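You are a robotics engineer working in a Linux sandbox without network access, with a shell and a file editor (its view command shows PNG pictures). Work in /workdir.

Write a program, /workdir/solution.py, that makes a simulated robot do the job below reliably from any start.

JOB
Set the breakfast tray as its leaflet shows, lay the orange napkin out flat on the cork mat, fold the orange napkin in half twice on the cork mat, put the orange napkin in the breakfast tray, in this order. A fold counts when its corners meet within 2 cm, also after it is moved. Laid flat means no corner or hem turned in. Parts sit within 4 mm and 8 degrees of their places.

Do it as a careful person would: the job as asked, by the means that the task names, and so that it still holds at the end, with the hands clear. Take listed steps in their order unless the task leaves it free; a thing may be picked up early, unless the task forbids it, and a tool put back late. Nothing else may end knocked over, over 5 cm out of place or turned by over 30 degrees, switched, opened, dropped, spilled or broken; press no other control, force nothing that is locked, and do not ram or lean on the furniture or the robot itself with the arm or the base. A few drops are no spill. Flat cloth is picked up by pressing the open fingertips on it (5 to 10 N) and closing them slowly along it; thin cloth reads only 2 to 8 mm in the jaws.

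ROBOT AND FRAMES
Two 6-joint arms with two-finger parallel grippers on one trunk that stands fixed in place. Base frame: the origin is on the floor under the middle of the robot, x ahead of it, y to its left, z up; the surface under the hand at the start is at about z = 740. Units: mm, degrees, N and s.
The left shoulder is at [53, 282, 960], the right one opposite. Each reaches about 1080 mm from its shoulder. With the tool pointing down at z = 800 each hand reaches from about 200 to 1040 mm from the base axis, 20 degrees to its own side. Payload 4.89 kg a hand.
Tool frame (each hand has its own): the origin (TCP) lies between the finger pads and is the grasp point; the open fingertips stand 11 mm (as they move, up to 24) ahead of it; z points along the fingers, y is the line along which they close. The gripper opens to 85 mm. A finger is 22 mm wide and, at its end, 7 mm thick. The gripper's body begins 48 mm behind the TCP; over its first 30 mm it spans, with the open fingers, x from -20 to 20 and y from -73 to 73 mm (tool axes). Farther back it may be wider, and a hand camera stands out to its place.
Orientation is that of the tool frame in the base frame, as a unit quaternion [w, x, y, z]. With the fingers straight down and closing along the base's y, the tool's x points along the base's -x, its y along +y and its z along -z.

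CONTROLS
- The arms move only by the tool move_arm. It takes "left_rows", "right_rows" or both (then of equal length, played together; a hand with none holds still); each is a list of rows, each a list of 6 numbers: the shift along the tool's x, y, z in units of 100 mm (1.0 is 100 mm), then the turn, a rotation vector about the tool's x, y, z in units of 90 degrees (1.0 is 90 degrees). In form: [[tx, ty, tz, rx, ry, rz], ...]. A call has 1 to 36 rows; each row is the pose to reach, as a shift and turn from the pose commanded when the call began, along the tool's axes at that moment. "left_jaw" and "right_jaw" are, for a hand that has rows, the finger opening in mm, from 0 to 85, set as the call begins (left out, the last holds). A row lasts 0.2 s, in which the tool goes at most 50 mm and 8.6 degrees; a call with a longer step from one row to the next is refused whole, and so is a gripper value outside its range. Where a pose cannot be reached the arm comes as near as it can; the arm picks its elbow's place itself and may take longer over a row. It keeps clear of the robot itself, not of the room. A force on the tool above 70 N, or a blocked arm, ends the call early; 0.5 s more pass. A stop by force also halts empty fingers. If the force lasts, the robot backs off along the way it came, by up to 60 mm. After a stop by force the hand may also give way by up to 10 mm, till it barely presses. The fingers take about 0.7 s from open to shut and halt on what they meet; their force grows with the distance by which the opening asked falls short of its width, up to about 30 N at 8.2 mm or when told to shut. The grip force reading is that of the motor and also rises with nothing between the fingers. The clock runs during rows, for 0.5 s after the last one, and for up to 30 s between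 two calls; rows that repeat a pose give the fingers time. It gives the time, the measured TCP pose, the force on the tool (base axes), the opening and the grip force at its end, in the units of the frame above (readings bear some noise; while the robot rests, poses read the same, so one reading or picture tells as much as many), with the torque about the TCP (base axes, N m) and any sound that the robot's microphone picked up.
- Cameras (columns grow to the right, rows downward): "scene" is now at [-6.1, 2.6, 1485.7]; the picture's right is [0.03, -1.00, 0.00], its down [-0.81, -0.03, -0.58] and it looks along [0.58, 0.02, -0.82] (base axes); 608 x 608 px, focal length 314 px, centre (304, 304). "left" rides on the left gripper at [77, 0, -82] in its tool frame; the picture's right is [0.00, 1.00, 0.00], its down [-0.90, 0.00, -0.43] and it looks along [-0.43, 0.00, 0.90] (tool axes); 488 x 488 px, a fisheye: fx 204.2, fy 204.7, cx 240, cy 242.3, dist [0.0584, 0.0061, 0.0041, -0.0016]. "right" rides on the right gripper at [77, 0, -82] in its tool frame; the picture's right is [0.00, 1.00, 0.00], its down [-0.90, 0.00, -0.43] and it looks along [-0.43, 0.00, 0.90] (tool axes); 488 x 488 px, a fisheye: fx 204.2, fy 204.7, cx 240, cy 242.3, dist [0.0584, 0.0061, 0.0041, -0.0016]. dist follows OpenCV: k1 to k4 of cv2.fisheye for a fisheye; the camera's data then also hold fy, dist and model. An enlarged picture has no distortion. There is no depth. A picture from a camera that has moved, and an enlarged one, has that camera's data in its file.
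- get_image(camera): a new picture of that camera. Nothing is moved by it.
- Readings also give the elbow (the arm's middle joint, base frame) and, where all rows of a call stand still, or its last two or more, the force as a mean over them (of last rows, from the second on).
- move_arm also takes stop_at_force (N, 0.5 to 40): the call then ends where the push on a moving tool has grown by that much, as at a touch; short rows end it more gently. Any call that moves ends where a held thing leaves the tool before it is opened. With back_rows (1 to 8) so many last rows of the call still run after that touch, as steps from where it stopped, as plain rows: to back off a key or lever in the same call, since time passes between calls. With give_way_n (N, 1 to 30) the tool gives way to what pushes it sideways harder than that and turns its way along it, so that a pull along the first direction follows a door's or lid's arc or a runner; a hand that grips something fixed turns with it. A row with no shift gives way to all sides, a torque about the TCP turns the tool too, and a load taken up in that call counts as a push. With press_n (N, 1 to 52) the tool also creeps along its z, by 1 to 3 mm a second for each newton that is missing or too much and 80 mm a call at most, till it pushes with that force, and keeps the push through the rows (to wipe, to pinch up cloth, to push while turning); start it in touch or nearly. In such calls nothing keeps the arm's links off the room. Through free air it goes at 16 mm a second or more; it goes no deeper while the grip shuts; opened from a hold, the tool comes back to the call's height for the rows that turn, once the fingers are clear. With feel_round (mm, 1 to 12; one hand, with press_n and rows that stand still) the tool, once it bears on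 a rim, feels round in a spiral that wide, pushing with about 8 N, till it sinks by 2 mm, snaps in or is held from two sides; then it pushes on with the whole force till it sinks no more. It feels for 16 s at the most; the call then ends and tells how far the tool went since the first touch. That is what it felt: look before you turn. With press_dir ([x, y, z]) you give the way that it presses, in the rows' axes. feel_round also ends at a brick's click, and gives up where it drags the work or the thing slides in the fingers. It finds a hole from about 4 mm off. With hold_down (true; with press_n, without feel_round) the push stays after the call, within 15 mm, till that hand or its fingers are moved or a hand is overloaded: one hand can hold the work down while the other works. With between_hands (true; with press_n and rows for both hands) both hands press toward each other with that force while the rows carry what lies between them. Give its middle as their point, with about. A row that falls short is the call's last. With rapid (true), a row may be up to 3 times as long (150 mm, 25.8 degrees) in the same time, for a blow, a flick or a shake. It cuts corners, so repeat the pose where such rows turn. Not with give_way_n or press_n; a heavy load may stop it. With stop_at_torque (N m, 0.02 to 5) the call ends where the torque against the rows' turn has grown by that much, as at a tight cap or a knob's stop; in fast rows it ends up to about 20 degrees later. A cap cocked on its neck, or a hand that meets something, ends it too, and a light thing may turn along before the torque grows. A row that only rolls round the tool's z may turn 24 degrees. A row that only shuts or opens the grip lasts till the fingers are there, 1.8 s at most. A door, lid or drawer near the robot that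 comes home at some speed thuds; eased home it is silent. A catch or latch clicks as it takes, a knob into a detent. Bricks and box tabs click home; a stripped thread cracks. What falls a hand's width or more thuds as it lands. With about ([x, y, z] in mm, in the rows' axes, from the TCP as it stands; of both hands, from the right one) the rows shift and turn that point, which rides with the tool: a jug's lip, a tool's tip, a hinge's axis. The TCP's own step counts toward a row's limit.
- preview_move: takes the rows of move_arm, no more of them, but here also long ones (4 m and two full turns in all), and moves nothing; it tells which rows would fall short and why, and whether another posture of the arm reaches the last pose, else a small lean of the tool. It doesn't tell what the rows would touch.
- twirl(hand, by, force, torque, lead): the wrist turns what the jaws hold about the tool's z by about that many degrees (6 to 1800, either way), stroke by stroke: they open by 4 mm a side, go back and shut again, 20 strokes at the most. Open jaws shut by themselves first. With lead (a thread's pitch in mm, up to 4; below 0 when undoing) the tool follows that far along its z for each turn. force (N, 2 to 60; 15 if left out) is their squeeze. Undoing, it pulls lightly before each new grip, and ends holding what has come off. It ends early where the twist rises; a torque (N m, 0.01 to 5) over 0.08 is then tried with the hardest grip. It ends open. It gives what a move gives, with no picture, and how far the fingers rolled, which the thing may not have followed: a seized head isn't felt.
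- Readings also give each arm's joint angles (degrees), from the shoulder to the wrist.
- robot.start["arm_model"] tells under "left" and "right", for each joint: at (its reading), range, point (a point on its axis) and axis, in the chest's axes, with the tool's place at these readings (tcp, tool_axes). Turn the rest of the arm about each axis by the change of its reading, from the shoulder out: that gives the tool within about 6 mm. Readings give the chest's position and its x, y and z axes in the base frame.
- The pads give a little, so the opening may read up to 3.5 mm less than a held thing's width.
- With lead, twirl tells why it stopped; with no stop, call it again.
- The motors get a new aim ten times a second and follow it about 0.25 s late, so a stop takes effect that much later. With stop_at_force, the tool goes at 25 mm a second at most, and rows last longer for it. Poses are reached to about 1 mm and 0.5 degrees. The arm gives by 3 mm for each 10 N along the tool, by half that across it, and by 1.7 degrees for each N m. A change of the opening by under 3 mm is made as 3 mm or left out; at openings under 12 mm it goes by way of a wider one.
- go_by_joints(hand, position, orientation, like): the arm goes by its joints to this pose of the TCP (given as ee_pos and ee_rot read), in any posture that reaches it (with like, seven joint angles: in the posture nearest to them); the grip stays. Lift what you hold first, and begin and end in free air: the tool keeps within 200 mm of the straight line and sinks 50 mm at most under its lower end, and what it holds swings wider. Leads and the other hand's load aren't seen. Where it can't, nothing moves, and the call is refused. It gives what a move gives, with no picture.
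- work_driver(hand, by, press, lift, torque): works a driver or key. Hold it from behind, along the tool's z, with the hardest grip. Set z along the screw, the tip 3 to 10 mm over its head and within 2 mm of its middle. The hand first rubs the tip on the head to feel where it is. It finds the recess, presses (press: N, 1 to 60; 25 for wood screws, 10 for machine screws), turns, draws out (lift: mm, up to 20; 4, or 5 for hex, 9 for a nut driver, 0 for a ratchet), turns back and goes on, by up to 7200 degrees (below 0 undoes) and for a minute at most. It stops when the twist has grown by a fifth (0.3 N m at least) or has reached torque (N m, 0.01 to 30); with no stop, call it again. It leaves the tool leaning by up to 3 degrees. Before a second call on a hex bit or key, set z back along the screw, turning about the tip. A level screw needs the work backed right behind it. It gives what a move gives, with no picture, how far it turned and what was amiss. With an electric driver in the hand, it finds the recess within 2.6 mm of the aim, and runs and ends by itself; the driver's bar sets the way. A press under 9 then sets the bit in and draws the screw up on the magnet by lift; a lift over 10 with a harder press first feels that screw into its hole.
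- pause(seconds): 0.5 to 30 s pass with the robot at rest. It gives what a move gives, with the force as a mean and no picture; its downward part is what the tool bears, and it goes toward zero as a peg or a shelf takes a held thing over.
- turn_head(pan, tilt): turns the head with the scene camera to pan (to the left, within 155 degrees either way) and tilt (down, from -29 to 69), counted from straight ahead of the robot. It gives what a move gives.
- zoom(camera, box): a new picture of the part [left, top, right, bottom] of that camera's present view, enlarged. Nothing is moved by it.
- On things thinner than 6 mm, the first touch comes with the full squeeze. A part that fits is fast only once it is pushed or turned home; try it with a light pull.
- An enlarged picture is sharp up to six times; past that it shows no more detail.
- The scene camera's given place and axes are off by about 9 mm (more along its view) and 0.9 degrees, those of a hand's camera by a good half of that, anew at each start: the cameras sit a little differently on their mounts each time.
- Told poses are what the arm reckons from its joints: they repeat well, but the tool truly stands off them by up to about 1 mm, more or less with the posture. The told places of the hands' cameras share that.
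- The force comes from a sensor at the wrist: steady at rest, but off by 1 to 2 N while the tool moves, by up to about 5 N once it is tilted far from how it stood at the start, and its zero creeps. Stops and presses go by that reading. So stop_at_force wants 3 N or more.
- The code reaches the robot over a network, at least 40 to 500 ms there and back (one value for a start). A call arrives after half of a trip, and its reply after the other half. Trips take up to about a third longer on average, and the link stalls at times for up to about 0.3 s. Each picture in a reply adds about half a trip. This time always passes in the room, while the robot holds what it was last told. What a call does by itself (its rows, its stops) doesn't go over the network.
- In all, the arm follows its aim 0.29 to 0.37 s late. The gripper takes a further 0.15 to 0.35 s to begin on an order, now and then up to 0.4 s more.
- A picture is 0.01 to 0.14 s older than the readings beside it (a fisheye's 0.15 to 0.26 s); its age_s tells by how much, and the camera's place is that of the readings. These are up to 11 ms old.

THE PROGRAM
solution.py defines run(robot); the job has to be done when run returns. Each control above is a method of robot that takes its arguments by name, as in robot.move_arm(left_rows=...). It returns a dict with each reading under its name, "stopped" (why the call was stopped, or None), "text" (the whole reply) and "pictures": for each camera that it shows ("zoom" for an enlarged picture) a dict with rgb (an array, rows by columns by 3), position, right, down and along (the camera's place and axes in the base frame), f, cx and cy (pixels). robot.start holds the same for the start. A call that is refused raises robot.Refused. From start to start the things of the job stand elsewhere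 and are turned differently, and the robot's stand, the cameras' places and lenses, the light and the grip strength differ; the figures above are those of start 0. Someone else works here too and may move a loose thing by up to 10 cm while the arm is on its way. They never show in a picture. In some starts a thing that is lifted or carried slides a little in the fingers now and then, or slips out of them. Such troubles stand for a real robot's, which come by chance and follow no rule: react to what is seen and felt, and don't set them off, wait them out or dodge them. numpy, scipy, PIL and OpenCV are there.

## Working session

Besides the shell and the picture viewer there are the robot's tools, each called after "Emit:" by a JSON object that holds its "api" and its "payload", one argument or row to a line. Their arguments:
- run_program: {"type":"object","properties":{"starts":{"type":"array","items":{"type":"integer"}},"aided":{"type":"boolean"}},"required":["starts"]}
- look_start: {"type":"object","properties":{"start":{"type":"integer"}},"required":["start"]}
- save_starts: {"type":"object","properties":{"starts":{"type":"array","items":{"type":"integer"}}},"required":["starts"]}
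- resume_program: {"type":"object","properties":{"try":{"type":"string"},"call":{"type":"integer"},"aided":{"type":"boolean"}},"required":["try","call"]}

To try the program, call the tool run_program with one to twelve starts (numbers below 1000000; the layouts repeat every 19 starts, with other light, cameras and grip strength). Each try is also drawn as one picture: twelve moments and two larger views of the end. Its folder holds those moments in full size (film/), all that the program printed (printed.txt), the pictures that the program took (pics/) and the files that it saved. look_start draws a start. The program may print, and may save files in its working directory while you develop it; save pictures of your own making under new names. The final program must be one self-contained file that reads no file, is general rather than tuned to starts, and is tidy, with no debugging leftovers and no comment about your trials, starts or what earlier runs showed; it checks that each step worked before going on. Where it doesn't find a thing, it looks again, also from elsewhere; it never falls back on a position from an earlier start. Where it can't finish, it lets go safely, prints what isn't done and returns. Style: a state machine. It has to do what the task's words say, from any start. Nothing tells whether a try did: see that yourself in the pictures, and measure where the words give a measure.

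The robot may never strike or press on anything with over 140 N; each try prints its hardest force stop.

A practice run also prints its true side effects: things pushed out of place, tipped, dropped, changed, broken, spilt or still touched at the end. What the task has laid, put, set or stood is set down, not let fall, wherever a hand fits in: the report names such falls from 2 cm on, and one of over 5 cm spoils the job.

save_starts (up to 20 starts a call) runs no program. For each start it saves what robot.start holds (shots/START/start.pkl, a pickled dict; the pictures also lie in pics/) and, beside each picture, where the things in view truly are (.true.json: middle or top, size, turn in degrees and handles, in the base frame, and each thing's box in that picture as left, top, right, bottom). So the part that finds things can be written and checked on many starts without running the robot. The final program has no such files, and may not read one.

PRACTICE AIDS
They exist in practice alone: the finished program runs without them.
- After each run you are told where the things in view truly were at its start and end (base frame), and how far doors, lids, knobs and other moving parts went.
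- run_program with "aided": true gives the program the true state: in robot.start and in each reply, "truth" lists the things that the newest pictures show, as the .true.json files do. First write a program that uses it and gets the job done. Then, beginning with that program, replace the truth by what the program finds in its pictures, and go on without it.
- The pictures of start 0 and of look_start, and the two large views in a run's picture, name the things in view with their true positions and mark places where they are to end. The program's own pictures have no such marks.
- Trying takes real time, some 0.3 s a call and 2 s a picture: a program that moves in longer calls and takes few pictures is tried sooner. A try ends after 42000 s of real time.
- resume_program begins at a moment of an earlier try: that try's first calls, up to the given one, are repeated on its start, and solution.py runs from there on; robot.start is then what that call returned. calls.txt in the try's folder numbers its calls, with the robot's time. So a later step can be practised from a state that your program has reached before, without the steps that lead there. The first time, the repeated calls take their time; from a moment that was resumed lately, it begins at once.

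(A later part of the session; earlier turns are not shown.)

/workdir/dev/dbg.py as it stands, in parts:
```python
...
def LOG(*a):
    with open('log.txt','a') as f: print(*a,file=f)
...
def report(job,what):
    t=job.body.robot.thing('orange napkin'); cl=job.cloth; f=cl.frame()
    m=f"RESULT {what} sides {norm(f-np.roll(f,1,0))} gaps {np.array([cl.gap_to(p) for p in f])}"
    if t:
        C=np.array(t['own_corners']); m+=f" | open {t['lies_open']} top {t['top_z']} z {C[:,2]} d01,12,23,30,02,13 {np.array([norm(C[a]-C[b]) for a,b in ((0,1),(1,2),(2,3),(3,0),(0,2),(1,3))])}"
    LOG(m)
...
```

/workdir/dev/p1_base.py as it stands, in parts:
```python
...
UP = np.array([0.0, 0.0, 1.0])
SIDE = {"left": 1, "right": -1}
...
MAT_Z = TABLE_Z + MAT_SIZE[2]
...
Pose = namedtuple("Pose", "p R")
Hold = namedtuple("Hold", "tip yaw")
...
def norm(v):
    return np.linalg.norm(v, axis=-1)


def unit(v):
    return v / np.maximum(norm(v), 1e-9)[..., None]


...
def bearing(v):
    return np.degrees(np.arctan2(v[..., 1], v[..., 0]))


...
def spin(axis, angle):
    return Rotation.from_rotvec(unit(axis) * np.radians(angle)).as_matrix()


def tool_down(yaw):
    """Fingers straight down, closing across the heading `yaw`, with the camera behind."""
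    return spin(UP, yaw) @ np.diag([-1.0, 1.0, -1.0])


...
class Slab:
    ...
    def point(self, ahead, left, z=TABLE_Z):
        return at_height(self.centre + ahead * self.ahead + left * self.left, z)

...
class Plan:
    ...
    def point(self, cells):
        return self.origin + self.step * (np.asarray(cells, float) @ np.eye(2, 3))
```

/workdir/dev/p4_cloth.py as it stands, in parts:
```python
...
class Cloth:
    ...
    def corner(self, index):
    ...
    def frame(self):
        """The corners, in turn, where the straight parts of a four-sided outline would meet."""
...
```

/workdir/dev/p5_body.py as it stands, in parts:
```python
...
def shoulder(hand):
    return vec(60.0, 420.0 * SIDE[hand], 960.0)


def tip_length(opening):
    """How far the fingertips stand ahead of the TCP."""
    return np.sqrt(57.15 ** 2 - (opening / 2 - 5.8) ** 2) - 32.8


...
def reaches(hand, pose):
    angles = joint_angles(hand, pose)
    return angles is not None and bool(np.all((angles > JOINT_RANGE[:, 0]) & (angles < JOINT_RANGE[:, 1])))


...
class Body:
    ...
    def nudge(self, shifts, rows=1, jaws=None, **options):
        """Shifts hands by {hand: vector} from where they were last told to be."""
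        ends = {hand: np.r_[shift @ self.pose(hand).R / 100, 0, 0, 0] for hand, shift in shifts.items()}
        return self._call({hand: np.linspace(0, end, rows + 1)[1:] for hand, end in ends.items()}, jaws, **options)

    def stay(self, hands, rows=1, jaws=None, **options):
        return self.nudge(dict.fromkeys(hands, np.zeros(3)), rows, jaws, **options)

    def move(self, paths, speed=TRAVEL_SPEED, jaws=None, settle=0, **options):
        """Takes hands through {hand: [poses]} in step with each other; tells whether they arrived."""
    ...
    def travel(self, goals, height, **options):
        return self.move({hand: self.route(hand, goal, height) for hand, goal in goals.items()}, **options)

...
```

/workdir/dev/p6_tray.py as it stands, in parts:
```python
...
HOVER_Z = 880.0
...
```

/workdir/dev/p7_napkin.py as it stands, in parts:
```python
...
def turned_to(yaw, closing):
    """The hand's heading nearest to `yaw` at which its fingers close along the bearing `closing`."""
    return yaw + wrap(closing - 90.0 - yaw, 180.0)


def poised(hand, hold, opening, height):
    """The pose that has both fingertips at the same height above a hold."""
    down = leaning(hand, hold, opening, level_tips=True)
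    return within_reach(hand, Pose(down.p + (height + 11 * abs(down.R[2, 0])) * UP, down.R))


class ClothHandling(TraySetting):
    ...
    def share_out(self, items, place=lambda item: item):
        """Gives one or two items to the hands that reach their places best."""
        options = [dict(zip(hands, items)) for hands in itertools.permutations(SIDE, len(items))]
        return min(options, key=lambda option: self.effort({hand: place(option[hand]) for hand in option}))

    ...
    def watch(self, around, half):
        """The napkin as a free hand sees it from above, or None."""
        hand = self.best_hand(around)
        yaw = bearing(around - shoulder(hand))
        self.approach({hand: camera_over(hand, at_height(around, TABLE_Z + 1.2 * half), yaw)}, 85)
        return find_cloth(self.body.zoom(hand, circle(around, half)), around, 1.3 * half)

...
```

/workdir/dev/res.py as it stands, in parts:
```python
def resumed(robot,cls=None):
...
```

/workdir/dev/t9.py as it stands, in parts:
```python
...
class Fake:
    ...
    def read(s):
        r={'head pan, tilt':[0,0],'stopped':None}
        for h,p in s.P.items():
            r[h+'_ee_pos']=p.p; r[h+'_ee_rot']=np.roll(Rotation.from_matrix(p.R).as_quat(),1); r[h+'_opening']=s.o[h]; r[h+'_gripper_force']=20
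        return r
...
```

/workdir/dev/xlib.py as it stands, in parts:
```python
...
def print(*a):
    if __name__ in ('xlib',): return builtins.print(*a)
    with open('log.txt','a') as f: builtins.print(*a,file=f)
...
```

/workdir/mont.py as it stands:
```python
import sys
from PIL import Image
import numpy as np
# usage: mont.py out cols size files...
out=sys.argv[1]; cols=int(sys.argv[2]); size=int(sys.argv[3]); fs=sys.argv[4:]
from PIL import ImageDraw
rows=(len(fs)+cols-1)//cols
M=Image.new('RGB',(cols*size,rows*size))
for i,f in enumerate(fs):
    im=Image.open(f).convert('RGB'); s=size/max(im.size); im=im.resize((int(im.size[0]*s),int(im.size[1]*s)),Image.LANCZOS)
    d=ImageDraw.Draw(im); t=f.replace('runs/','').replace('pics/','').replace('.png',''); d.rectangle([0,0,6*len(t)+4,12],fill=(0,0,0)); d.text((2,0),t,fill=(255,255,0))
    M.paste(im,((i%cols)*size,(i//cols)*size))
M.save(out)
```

View /workdir/pics/m.png

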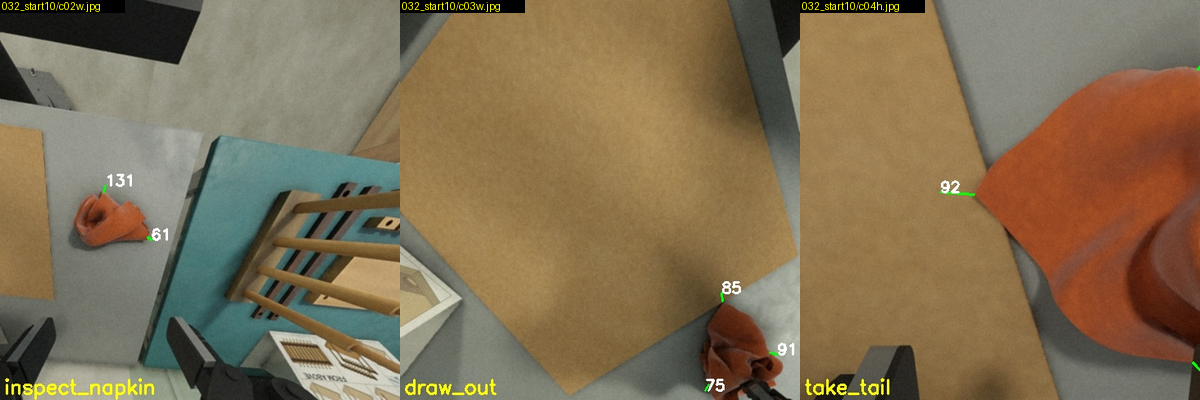

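```bash
cd /workdir
cat > dev/lp.py <<'E'
import glob,re,numpy as np,json
np.set_printoptions(precision=0,suppress=True,linewidth=200)
def calls(d):
    out=[]; st=''; nap=None; top=None
    for l in open(d+'/log.txt'):
        if l.startswith('STATE'): st=l.split()[1]
        elif l.startswith('  ['):
            hs={h:(np.array(eval(p)),float(o),float(g)) for h,p,o,g in re.findall(r'\| ([lr]) \[([^]]*)\] o(-?[\d.]+) g([\d.]+)',l)}
            out.append(dict(st=st,l=l,h=hs,nap=nap,top=top,t=float(l.split()[1][:-1])))
        elif l.startswith('     nap'):
            nap=np.array(json.loads(l[l.index('[['):l.index(']]')+2]),float); top=float(l.split()[-1]); out[-1].update(nap=nap,top=top)
    return out
E
cat > /tmp/ru.py <<'E'
exec(open('dev/lp.py').read())
N=lambda v:np.linalg.norm(v,axis=-1)
for d in sorted(glob.glob('runs/032_*')):
    C=calls(d); cnt=[0]*4; P={}
    for i,c in enumerate(C):
        if 'jaw=0.0' in c['l'] and 'press_n' in c['l']:
            for h,(p,o,g) in c['h'].items():
                b=C[i-1]['nap']; k=np.argmin(N((b-p)[:,:2])); dd=N((b[k]-p)[:2]); P.pop(h,None)
                if dd<35 and c['st']!='take_heap': cnt[k]+=1; P[h]=(k,cnt[k],dd,b[k,2]-743,c['t'])
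        if 'jaw=52' in c['l'] and 'rows=1 ' in c['l'] and len(c['h'])==2:
            j=next(j for j in range(i+1,len(C)) if C[j]['h']); e=C[min(j+2,len(C)-1)]
            for h,(p,o,g) in C[i-1]['h'].items():
                if h not in P: continue
                k,n,dd,z0,t0=P[h]; u=C[j]['h'][h][0]-p; u[2]=0; u/=N(u); tip=p-[0,0,24]
                rel=lambda cc:'%3.0f,%3.0f,%2.0f'%((cc['nap'][k]-tip)@u,np.cross(u,cc['nap'][k]-tip)[2],cc['nap'][k][2]-tip[2])
                q=e['nap']; print(d[14:],h,'n%d'%n,'d%.0f z%.0f'%(dd,z0),'held%3.0f'%(c['t']-t0),'o%.1f g%2.0f'%(o,g),'jaw',rel(C[i-1]),'open',rel(c),'str',rel(C[j]),'end',rel(e),'diag %.0f'%N((q[k]-q[k-2])[:2]))
E
python3 /tmp/ru.py | awk '$3=="n1"'
```

```text
0 l n1 d20 z3 held 86 o2.3 g 7 jaw  -1,  3, 6 open -23,  4,11 str  49, -4, 9 end  32, -3,12 diag 341
0 r n1 d22 z2 held 17 o2.1 g29 jaw   0, -2,10 open  29, 25,-6 str  28, 56,-6 end  28, 56,-6 diag 366
0 l n1 d22 z1 held 18 o2.1 g12 jaw  -0, -0, 4 open  15,-15,11 str  96,-14,-0 end  96,-14,-0 diag 399
0 r n1 d23 z11 held 18 o2.3 g30 jaw  -0, -3,12 open  23, -2, 2 str  10, 64, 2 end  10, 64, 2 diag 366
1 l n1 d20 z3 held 89 o2.1 g43 jaw  -1,  3, 8 open -21, -4,12 str  54, -4,-1 end  27,-12,12 diag 330
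1 r n1 d20 z5 held 16 o1.6 g43 jaw   0, -4,26 open  23,  8,13 str  30, 49, 1 end  32, 52, 1 diag 293
1 l n1 d22 z1 held 20 o2.1 g39 jaw   0, -1,-0 open   3, -5, 4 str  54,-10, 4 end  42, -9,12 diag 364
10 l n1 d27 z4 held 85 o2.1 g 3 jaw  11,-23, 9 open  26, -3,11 str  28,  7,-1 end  28,  7,-1 diag 407
10 r n1 d21 z4 held 16 o1.6 g34 jaw  -2,-13,12 open   0,-22,23 str  46,-13,-5 end  46,-14,-5 diag 402
10 l n1 d19 z16 held 15 o1.6 g24 jaw   0, -3,26 open  25,  4,18 str  34, 23,-2 end  34, 28,-2 diag 409
10 r n1 d22 z2 held 15 o2.1 g10 jaw  -1,  2, 6 open  17, -4, 5 str  52, -7, 5 end  52, -9, 6 diag 409
12 l n1 d21 z3 held 80 o2.0 g36 jaw   7, -2,-3 open  11,-10,-2 str  47,-19,-7 end  47,-19,-6 diag 331
12 r n1 d23 z1 held 15 o2.0 g14 jaw   1,  3, 2 open -12, -7, 8 str -15, 37,-5 end -16, 38,-5 diag 209
12 l n1 d21 z1 held 84 o2.5 g36 jaw   3, 13, 4 open   9, 13,-5 str  51, 12,-8 end  62, 14,-8 diag 368
14 r n1 d24 z2 held 15 o2.3 g 9 jaw -18,-14,11 open -15,  3,32 str  62, 12,25 end  82,-16,15 diag 357
16 l n1 d19 z3 held 78 o1.2 g23 jaw  -1, -4, 8 open   2,-33,-5 str   1,-34,-6 end   1,-34,-6 diag 395
16 r n1 d22 z1 held 17 o1.6 g23 jaw   0,  2, 4 open  23, 13, 2 str  26, 14,-0 end  26, 14,-0 diag 393
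16 l n1 d22 z1 held 17 o1.9 g23 jaw  -2,-10, 9 open  22, -3, 6 str  29, -3, 2 end  29, -3, 2 diag 405
16 r n1 d23 z1 held 17 o1.9 g23 jaw   1,  3, 1 open   9,  7, 4 str  28, 14,12 end  28, 14,11 diag 397
18 l n1 d22 z0 held 85 o2.9 g 6 jaw  -0, -3, 4 open  -2, -9, 8 str  61,-15,-7 end  61,-10,-3 diag 395
18 r n1 d20 z1 held 18 o1.4 g31 jaw  -0, -0, 0 open  19,  3,-5 str  20, 27,-5 end  20, 27,-5 diag 393
18 l n1 d25 z1 held 19 o2.2 g24 jaw  -2, -6,-7 open  13,-29,17 str  89,-31,16 end  88,-31,16 diag 386
18 r n1 d23 z1 held 19 o2.2 g31 jaw  -2,  1,-1 open  -0,  3, 7 str -14, 72, 7 end -15, 72, 7 diag 359
2 l n1 d23 z1 held 94 o2.4 g 8 jaw   1, -3,-0 open   7,  3,-5 str   3, 17,-5 end   3, 17,-5 diag 354
2 r n1 d21 z3 held 19 o1.6 g22 jaw  -1, -9,10 open  27, -2,-6 str  58,-12,-6 end  57,-13,-6 diag 402
2 l n1 d21 z1 held 18 o1.9 g18 jaw   0, -0, 1 open -16, -4, 9 str  51, 10,13 end  45,  4,14 diag 380
3 l n1 d10 z1 held 86 o2.0 g25 jaw   1, -9, 6 open -15,-12, 3 str  50,-16, 5 end  26,-26, 4 diag 333
3 r n1 d22 z1 held 15 o1.7 g25 jaw   0,  1, 0 open  25,  4,-5 str  28, 43,-5 end  28, 44,-5 diag 322
3 l n1 d23 z1 held 21 o2.0 g26 jaw  -5, -4,-4 open -11,-11, 5 str -28,-72, 5 end -28,-72, 5 diag 337
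3 l n1 d22 z1 held 15 o2.0 g18 jaw   0,  0, 0 open  13,  2,11 str  26,-10, 7 end  27,-12, 7 diag 401
6 l n1 d18 z26 held 84 o1.4 g34 jaw   1,  3,30 open  24,-11,18 str  35,-14,-6 end  35,-14,-6 diag 408
6 r n1 d19 z8 held 19 o2.9 g 7 jaw   0, -3, 2 open  -1, 29,-1 str  -1, 29,-1 end  -1, 29,-1 diag 406
8 l n1 d18 z7 held 78 o1.7 g38 jaw   1, 10,12 open   2, 12,15 str  46,  7,-6 end  43,  7, 5 diag 415
8 r n1 d22 z4 held 16 o1.7 g39 jaw   1, -6, 6 open  26, -6,-2 str  48,  7,-6 end  46,  6,-1 diag 401
8 l n1 d20 z0 held 83 o1.7 g38 jaw   0,  2, 2 open  15, 16,15 str  68, 25, 2 end  64, 17,11 diag 366
9 r n1 d22 z1 held 17 o2.7 g 9 jaw   0,  4, 5 open -19,  2, 6 str  10, 12,10 end  10, 12,10 diag 349
```

```bash
cd /workdir; grep -n -B4 "cloth 13 " runs/032_start2/log.txt | cut -c1-200; grep -A1 "cloth 13 " runs/032_start2/log.txt | cut -c1-250; sed -n 98,106p runs/032_start2/calls.txt | cut -c1-100; python3 mont.py pics/m.png 3 488 runs/032_start2/c13w.jpg runs/032_start2/c14h.jpg runs/032_start2/c15h.jpg runs/032_start0/c15h.jpg runs/032_start0/c16h.jpg runs/032_start18/c15h.jpg
```

```text
191-STATE inspect_napkin
192-  [100 281.8s r1583] move_arm l_rows=26 l_jaw=85.0 r_rows=26 r_jaw=85.0 | l [490.0, 438.1, 1120.2] o85.3 g0.1 F[0.4, -1.4, -0.9] | r [675.2, 21.2, 1039.9] o85.3 g0.1 F[-0.5, -0.1, 0.4]
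193-     nap [[479, 125, 763], [474, -136, 763], [750, -142, 748], [722, 123, 756]] 0.98 763.0
194-  [101 281.8s r1585] zoom camera=right PIC25
195:    -> cloth 13 area 1.005 [([749.0, -143.0], 99), ([466.0, 138.0], 89)]
    -> cloth 13 area 1.005 [([749.0, -143.0], 99), ([466.0, 138.0], 89)]
RESULT inspect_napkin sides [296.2 298.3 292.6 294.1] gaps [ 9.3 20.4 11.3 13. ] | open 0.98 top 763.0 z [763. 763. 748. 756.] d01,12,23,30,02,13 [261.  276.5 266.6 243.1 380.7 358.7]
98 272.7 s move_arm
99 275.6 s move_arm
100 281.8 s move_arm
101 282.3 s zoom
102 289.1 s move_arm
103 289.6 s zoom
104 290.5 s zoom
105 292.8 s move_arm
106 294.5 s move_arm
```

View /workdir/pics/m.png

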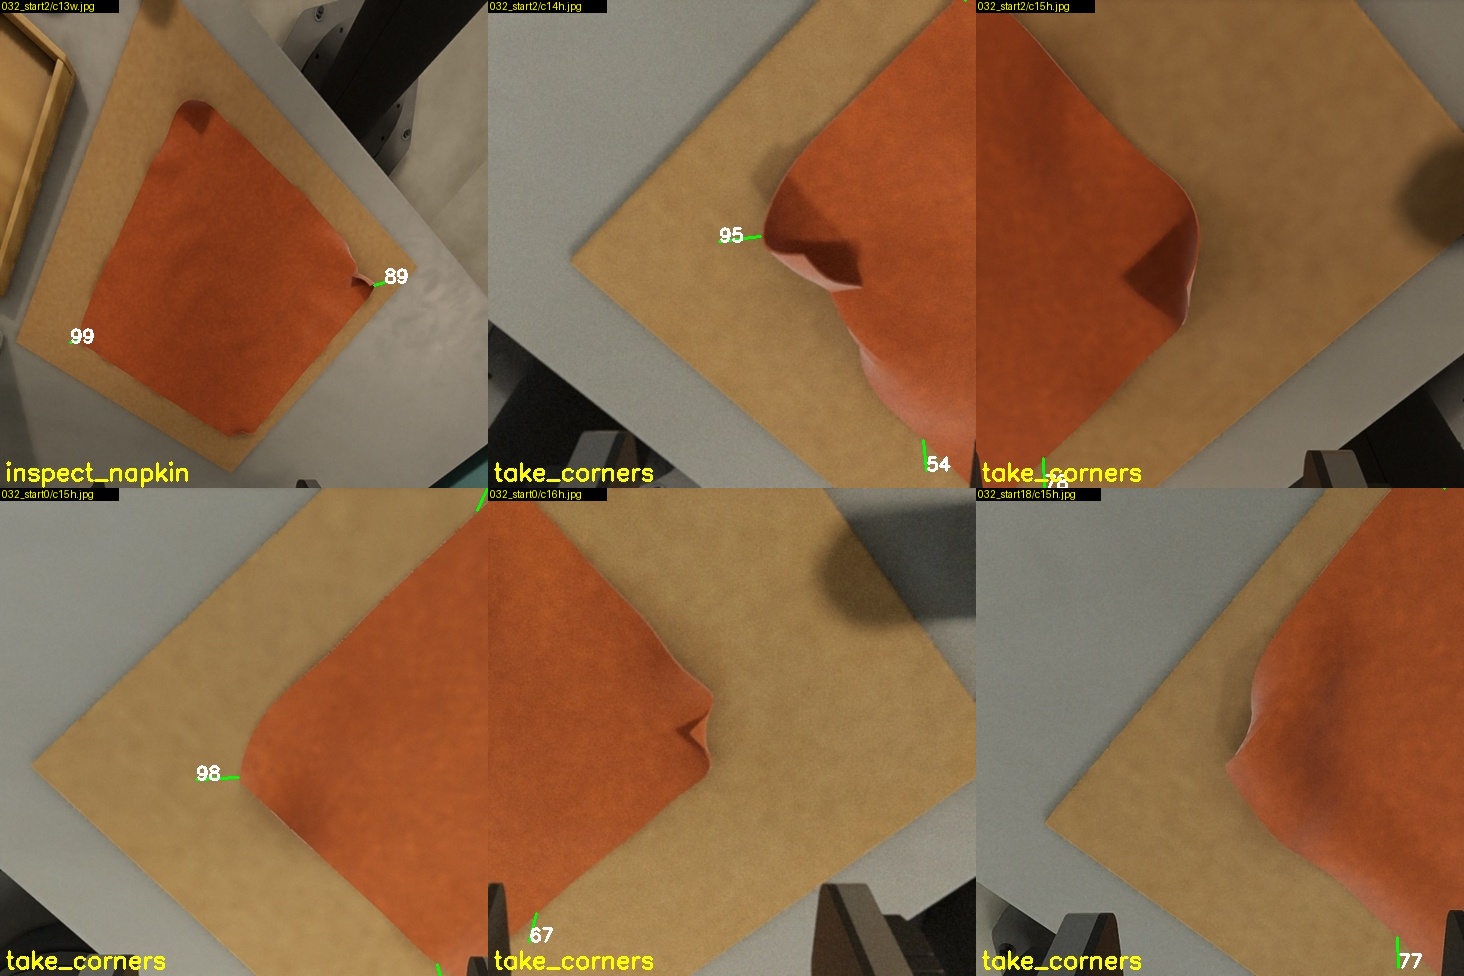

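```bash
cd /workdir; cat > dev/e7.py <<'E'
def plough(job,ring,tilt,clear=2.5):
    body=job.body; apex=ring[1]; out=-unit(unit(ring[0]-apex)+unit(ring[2]-apex))
    spots=job.share_out([apex,apex-330*out]); hand=min(spots,key=lambda h:norm(spots[h]-apex)); (other,)=set(SIDE)-{hand}
    R=spin(np.cross(out,UP),tilt)@tool_down(turned_to(bearing(apex-shoulder(hand)),bearing(out)))
    def pose(along,h):
        closing=R[:,1]*np.sign(R[:,1]@out)
        return Pose(apex+along*out+h*UP-tip_length(52)*R[:,2]+33*closing,R)
    pin=Hold(spots[other],turned_to(bearing(spots[other]-shoulder(other)),bearing(out)))
    LOG('  reach',reaches(hand,pose(-90,2)),reaches(hand,pose(10,2)),hand)
    body.travel({hand:pose(-90,40),other:poised(other,pin,52,40)},HOVER_Z,jaws=52,settle=1)
    body.move({hand:[pose(-90,clear)],other:[poised(other,pin,52,3)]},speed=100)
    body.stay([other],2,press_n=6,hold_down=True)
    for a in (-50,-35,-20,-5,12):
        body.move({hand:[pose(a,clear)]},speed=40)
    body.nudge(dict.fromkeys(SIDE,40*UP),2)
    body.robot.pause(seconds=3)
def run(robot):
    spy,job=resumed(robot); job.expected=job.mat.point(0,0,MAT_Z); job.cloth=job.watch(job.expected,250); report(job,'start')
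    f=job.cloth.frame()
    for k in range(4):
        LOG('STATE plough',f[k]); plough(job,np.roll(f,1-k,axis=0),30)
    job.cloth=job.watch(job.expected,250); report(job,'end')
E
./rs 032_start2 e7.py
```

```text
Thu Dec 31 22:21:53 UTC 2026
```

Emit:
{"api": "resume_program", "payload": {
  "try": "runs/032_start2",
  "call": 101,
  "aided": true
}}

```text
start 2: the program ran to its end; ended at 378 s after 45 calls; force stops 0; side effects: none; picture: runs/033_start2/film.png
truly, at the start (base frame, mm): egg cup middle [447.0, -326.0, 763.0], turned 118.0 degrees; boiled egg middle [447.0, -642.0, 767.0], turned 97.0 degrees; salt pot middle [469.0, -488.0, 768.0], turned 155.0 degrees; pepper pot middle [407.0, -242.0, 768.0], turned 135.0 degrees; little jam jar middle [456.0, -409.0, 762.0], turned 104.0 degrees; orange napkin middle [592.0, 258.0, 761.0], its own corners [[566.0, 282.0, 741.0], [604.0, 178.0, 743.0], [542.0, 284.0, 741.0], [581.0, 364.0, 741.0]], 19% lying open; cork mat top [613.0, -25.0, 743.0], turned -90.0 degrees; breakfast tray top [638.0, -370.0, 746.0], turned -90.0 degrees; egg ring middle [456.0, -552.0, 746.0], turned -90.0 degrees; breakfast tray middle [638.0, -410.0, 752.0], turned -90.0 degrees
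truly, at the end (base frame, mm): egg cup middle [447.0, -326.0, 763.0], turned 118.0 degrees; boiled egg middle [447.0, -642.0, 767.0], turned 97.0 degrees; salt pot middle [469.0, -488.0, 768.0], turned 155.0 degrees; pepper pot middle [406.0, -244.0, 768.0], turned 134.0 degrees; little jam jar middle [456.0, -409.0, 762.0], turned 104.0 degrees; orange napkin middle [603.0, -3.0, 745.0], its own corners [[486.0, 122.0, 760.0], [469.0, -140.0, 762.0], [750.0, -142.0, 748.0], [738.0, 139.0, 760.0]], 98% lying open; cork mat top [613.0, -25.0, 743.0], turned -90.0 degrees; breakfast tray top [638.0, -370.0, 746.0], turned -90.0 degrees; rack post middle [493.0, 720.0, 872.0], turned -90.0 degrees; rack post middle [563.0, 720.0, 872.0], turned -90.0 degrees; rack post middle [633.0, 720.0, 872.0], turned -90.0 degrees; rack post middle [703.0, 720.0, 872.0], turned -90.0 degrees; post holder middle [598.0, 720.0, 752.0], turned -90.0 degrees
```

```bash
cd /workdir; ./lg 033_start2 | grep -E "RESULT|STATE|Error|nap|reach|TEXT"; python3 mont.py pics/m.png 4 488 runs/033_start2/c*.jpg
```

```text
 nap [[479,125,763],[474,-136,763],[750,-142,748],[722,123,756]] 0.98 763.0
RESULT start sides [295.2 298.9 292.9 294] gaps [ 9.7 19.5 11.9 12] | open 0.98 top 763.0 z [763. 763. 748. 756.] d01,12,23,30,02,13 [261. 276.5 266.6 243.1 380.7 358]
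STATE plough [ 752.3 -152.3 743. ]
 reach True True right
 nap [[483,123,763],[474,-136,763],[750,-142,748],[722,123,756]] 0.98 763.0
 nap [[490,121,760],[474,-136,763],[750,-142,748],[722,123,756]] 0.97 763.0
 nap [[488,121,762],[474,-136,763],[750,-142,748],[722,123,756]] 0.98 763.0
STATE plough [747.9 146.6 743. ]
 reach True True left
 TEXT left hand out of reach,approached as far as the arm can: row 9 (row 9: the arm would meet the other arm; short by 6.0 mm and 3.0 degrees)
 TEXT left hand out of reach,approached as far as the arm can: row 1 (row 1: the arm would meet the other arm; short by 16.0 mm and 5.0 degrees)
 TEXT left hand out of reach,approached as far as the arm can: row 3 (row 3: the arm would meet the other arm; short by 9.0 mm and 2.0 degrees)
 nap [[488,121,762],[474,-136,763],[750,-142,748],[724,124,758]] 0.98 763.0
 nap [[488,121,762],[474,-136,763],[750,-142,748],[744,144,750]] 0.98 763.0
 nap [[488,121,762],[474,-136,763],[750,-142,748],[745,145,745]] 0.98 763.0
 nap [[488,121,762],[474,-136,763],[750,-142,748],[738,139,760]] 0.98 763.0
STATE plough [455. 142. 743.]
 reach True True left
 TEXT left hand out of reach,approached as far as the arm can: row 8 (row 8: the arm would meet the other arm; short by 6.0 mm and 2.0 degrees)
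 TEXT left hand out of reach,approached as far as the arm can: row 1 (row 1: the arm would meet the other arm; short by 11.0 mm and 3.0 degrees)
 TEXT right hand out of reach,approached as far as the arm can: row 1 (row 1: the arm would meet the other arm; short by 8.0 mm and 2.0 degrees)
 nap [[485,122,761],[474,-136,763],[750,-142,748],[738,139,760]] 0.98 763.0
 nap [[481,129,745],[474,-136,763],[750,-142,748],[738,139,760]] 0.98 763.0
 nap [[482,128,747],[474,-136,763],[750,-142,748],[738,139,760]] 0.98 763.0
 nap [[486,122,760],[474,-136,763],[750,-142,748],[738,139,760]] 0.98 763.0
STATE plough [ 457.1 -152.3 743. ]
 reach True True right
 TEXT right hand out of reach,approached as far as the arm can: row 9 (row 9: the arm would meet the other arm; short by 8.0 mm and 3.0 degrees)
 TEXT right hand out of reach,approached as far as the arm can: row 1 (row 1: the arm would meet the other arm; short by 15.0 mm and 4.0 degrees)
 nap [[486,122,760],[462,-147,752],[750,-142,748],[738,139,760]] 0.98 760.0
 nap [[486,122,760],[460,-148,745],[750,-142,748],[738,139,760]] 0.98 760.0
 nap [[486,122,760],[469,-140,762],[750,-142,748],[738,139,760]] 0.98 762.0
RESULT end sides [294.1 299.6 295.7 293] gaps [ 8.5 5.9 15.6 6] | open 0.98 top 762.0 z [760. 762. 748. 760.] d01,12,23,30,02,13 [262.6 281.4 281.5 252.6 373.5 387]
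```

View /workdir/pics/m.png

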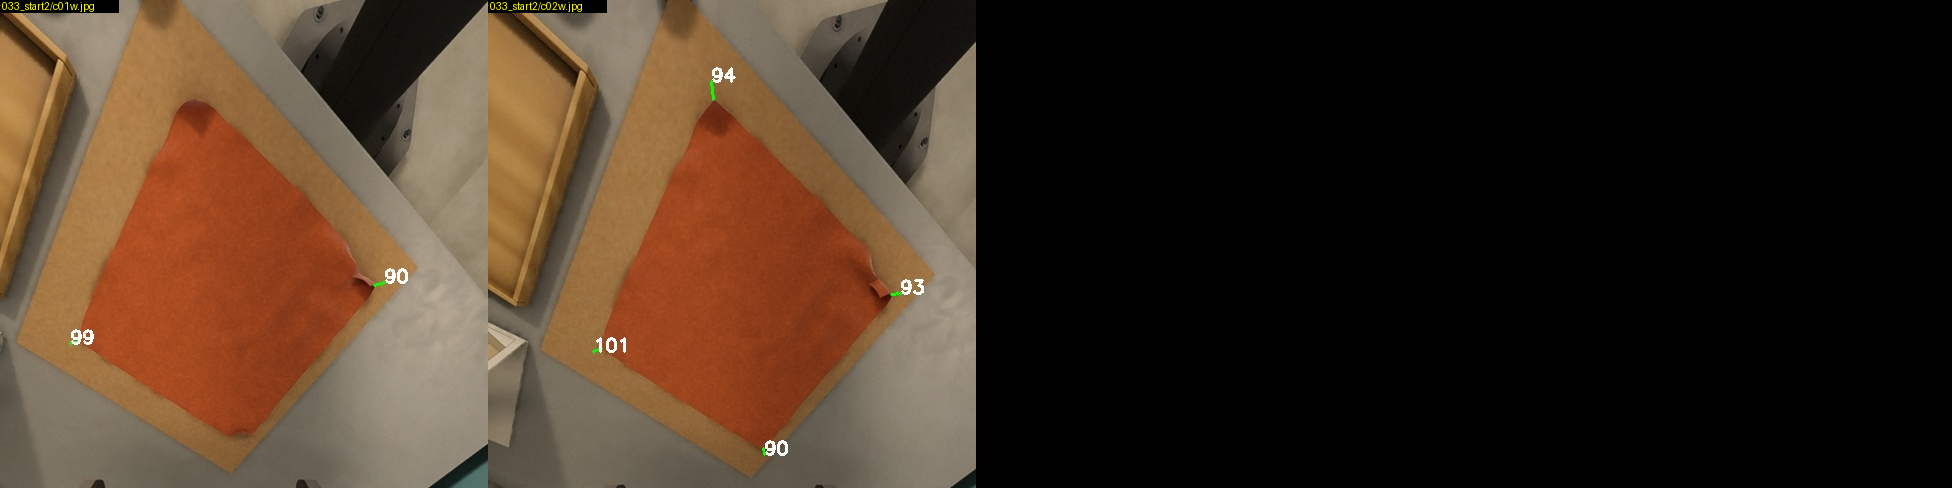

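```bash
cd /workdir
cp dev/p7_napkin.py dev/old_p7d.txt; grep -n "def " dev/old_p7.txt | tail -12; sed -n '/def fold_once/,/def check_sq/p' dev/old_p7.txt | head -70; ls shots | head -30; python3 - <<'E'
import json,glob
t=json.load(open(glob.glob('/workdir/shots/1/pics/*scene.true.json')[0]))
t=t if isinstance(t,list) else t.get('things',t)
print([x['name'] for x in t])
E
```

```text
187:    def take_heap(self):
192:    def draw_out(self):
205:    def take_tail(self):
209:    def take_edge(self):
226:    def take_hem(self):
231:    def spread(self):
237:        def cost(way):
246:    def fold(self, lines, length, overlap, then):
255:        def cost(option):
276:    def fold_once(self):
283:    def fold_twice(self):
290:    def serve(self):
    def fold_once(self):
        frame = self.cloth.frame()
        middles = (frame + np.roll(frame, 1, axis=0)) / 2
        self.fold([middles[0::2], middles[1::2]], NAPKIN_SIDE / 2, 7.0,
                  lambda middle, way: self.effort(self.abreast(middle, way + 90, NAPKIN_SIDE / 2)))
        return self.fold_twice

    def fold_twice(self):
        frame = self.cloth.frame()
        middles = (frame + np.roll(frame, 1, axis=0)) / 2
        self.fold([min(middles[0::2], middles[1::2], key=lambda line: norm(line[1] - line[0]))], NAPKIN_SIDE / 2, 0.0,
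                  lambda middle, way: self.effort({"right": middle + 70 * heading(way)}))
        return self.serve

    def serve(self):
        frame = self.cloth.frame()
        middles = (frame + np.roll(frame, 1, axis=0)) / 2
        crease = max(middles, key=lambda point: point @ heading(self.way))
        inward = bearing(frame.mean(0) - crease)
        if self.pinch({"right": Corner(crease + FOLD_INSET * heading(inward), inward + 90, 180, 0)}, 0, 40, look=False):
            way, length = self.tray.yaw + 90, NAPKIN_SIDE / 2 - FOLD_INSET
            yaw = self.holds["right"].yaw + wrap(way + 180 - inward)
            end = self.tray.point(0, 40 + NAPKIN_SIDE / 4 - FOLD_INSET, TRAY_FLOOR_Z)
            stages = [{"right": Hold(end - back * heading(way) + height * UP, yaw)}
                      for back, height in ((length + 25, length + 45),) * 3 + ((length + 20, length + 5), (length - 20, length - 25), (10, 25), (0, 7))]
            self.carry([self.lifted(60)], 120) and self.carry([self.lifted(length + 45)], 120)
            snap(self, self.holds["right"].tip - 60 * UP, 120)
            self.carry(stages, 120)
        self.release()
        self.cloth = self.watch(self.tray.point(0, 40, TRAY_FLOOR_Z), 150)

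0
1
10
11
12
13
14
15
16
17
18
19
2
3
4
5
6
7
8
9
['egg cup', 'boiled egg', 'salt pot', 'pepper pot', 'little jam jar', 'orange napkin', 'cork mat', 'breakfast tray', 'breakfast tray', 'breakfast tray leaflet', 'egg ring']
```

```bash
cd /workdir; ls; ls dev; wc -l dev/*.py
```

```text
__pycache__
dev
lg
mk
mont.py
pics
rs
runs
shots
sm.py
solution.py
start0
dbg.py
e1.py
e2.py
e3.py
e4.py
e5.py
e6.py
e7.py
e8.py
lp.py
old_p7.txt
old_p7b.txt
old_p7c.txt
old_p7d.txt
p1_base.py
p2_see.py
p3_parts.py
p4_cloth.py
p5_body.py
p6_tray.py
p7_napkin.py
res.py
t1.py
t2.py
t3.py
t4.py
t5.py
t6.py
t7.py
t8.py
t9.py
tl.py
xlib.py
xs.py
    70 dev/dbg.py
    23 dev/e1.py
    16 dev/e2.py
    26 dev/e3.py
    22 dev/e4.py
     7 dev/e5.py
     4 dev/e6.py
    22 dev/e7.py
    15 dev/e8.py
    12 dev/lp.py
   177 dev/p1_base.py
   133 dev/p2_see.py
   151 dev/p3_parts.py
   120 dev/p4_cloth.py
   190 dev/p5_body.py
   228 dev/p6_tray.py
   433 dev/p7_napkin.py
    11 dev/res.py
    11 dev/t1.py
    14 dev/t2.py
    19 dev/t3.py
    15 dev/t4.py
    11 dev/t5.py
    24 dev/t6.py
    14 dev/t7.py
     9 dev/t8.py
    33 dev/t9.py
    10 dev/tl.py
   130 dev/xlib.py
    13 dev/xs.py
  1963 total
```

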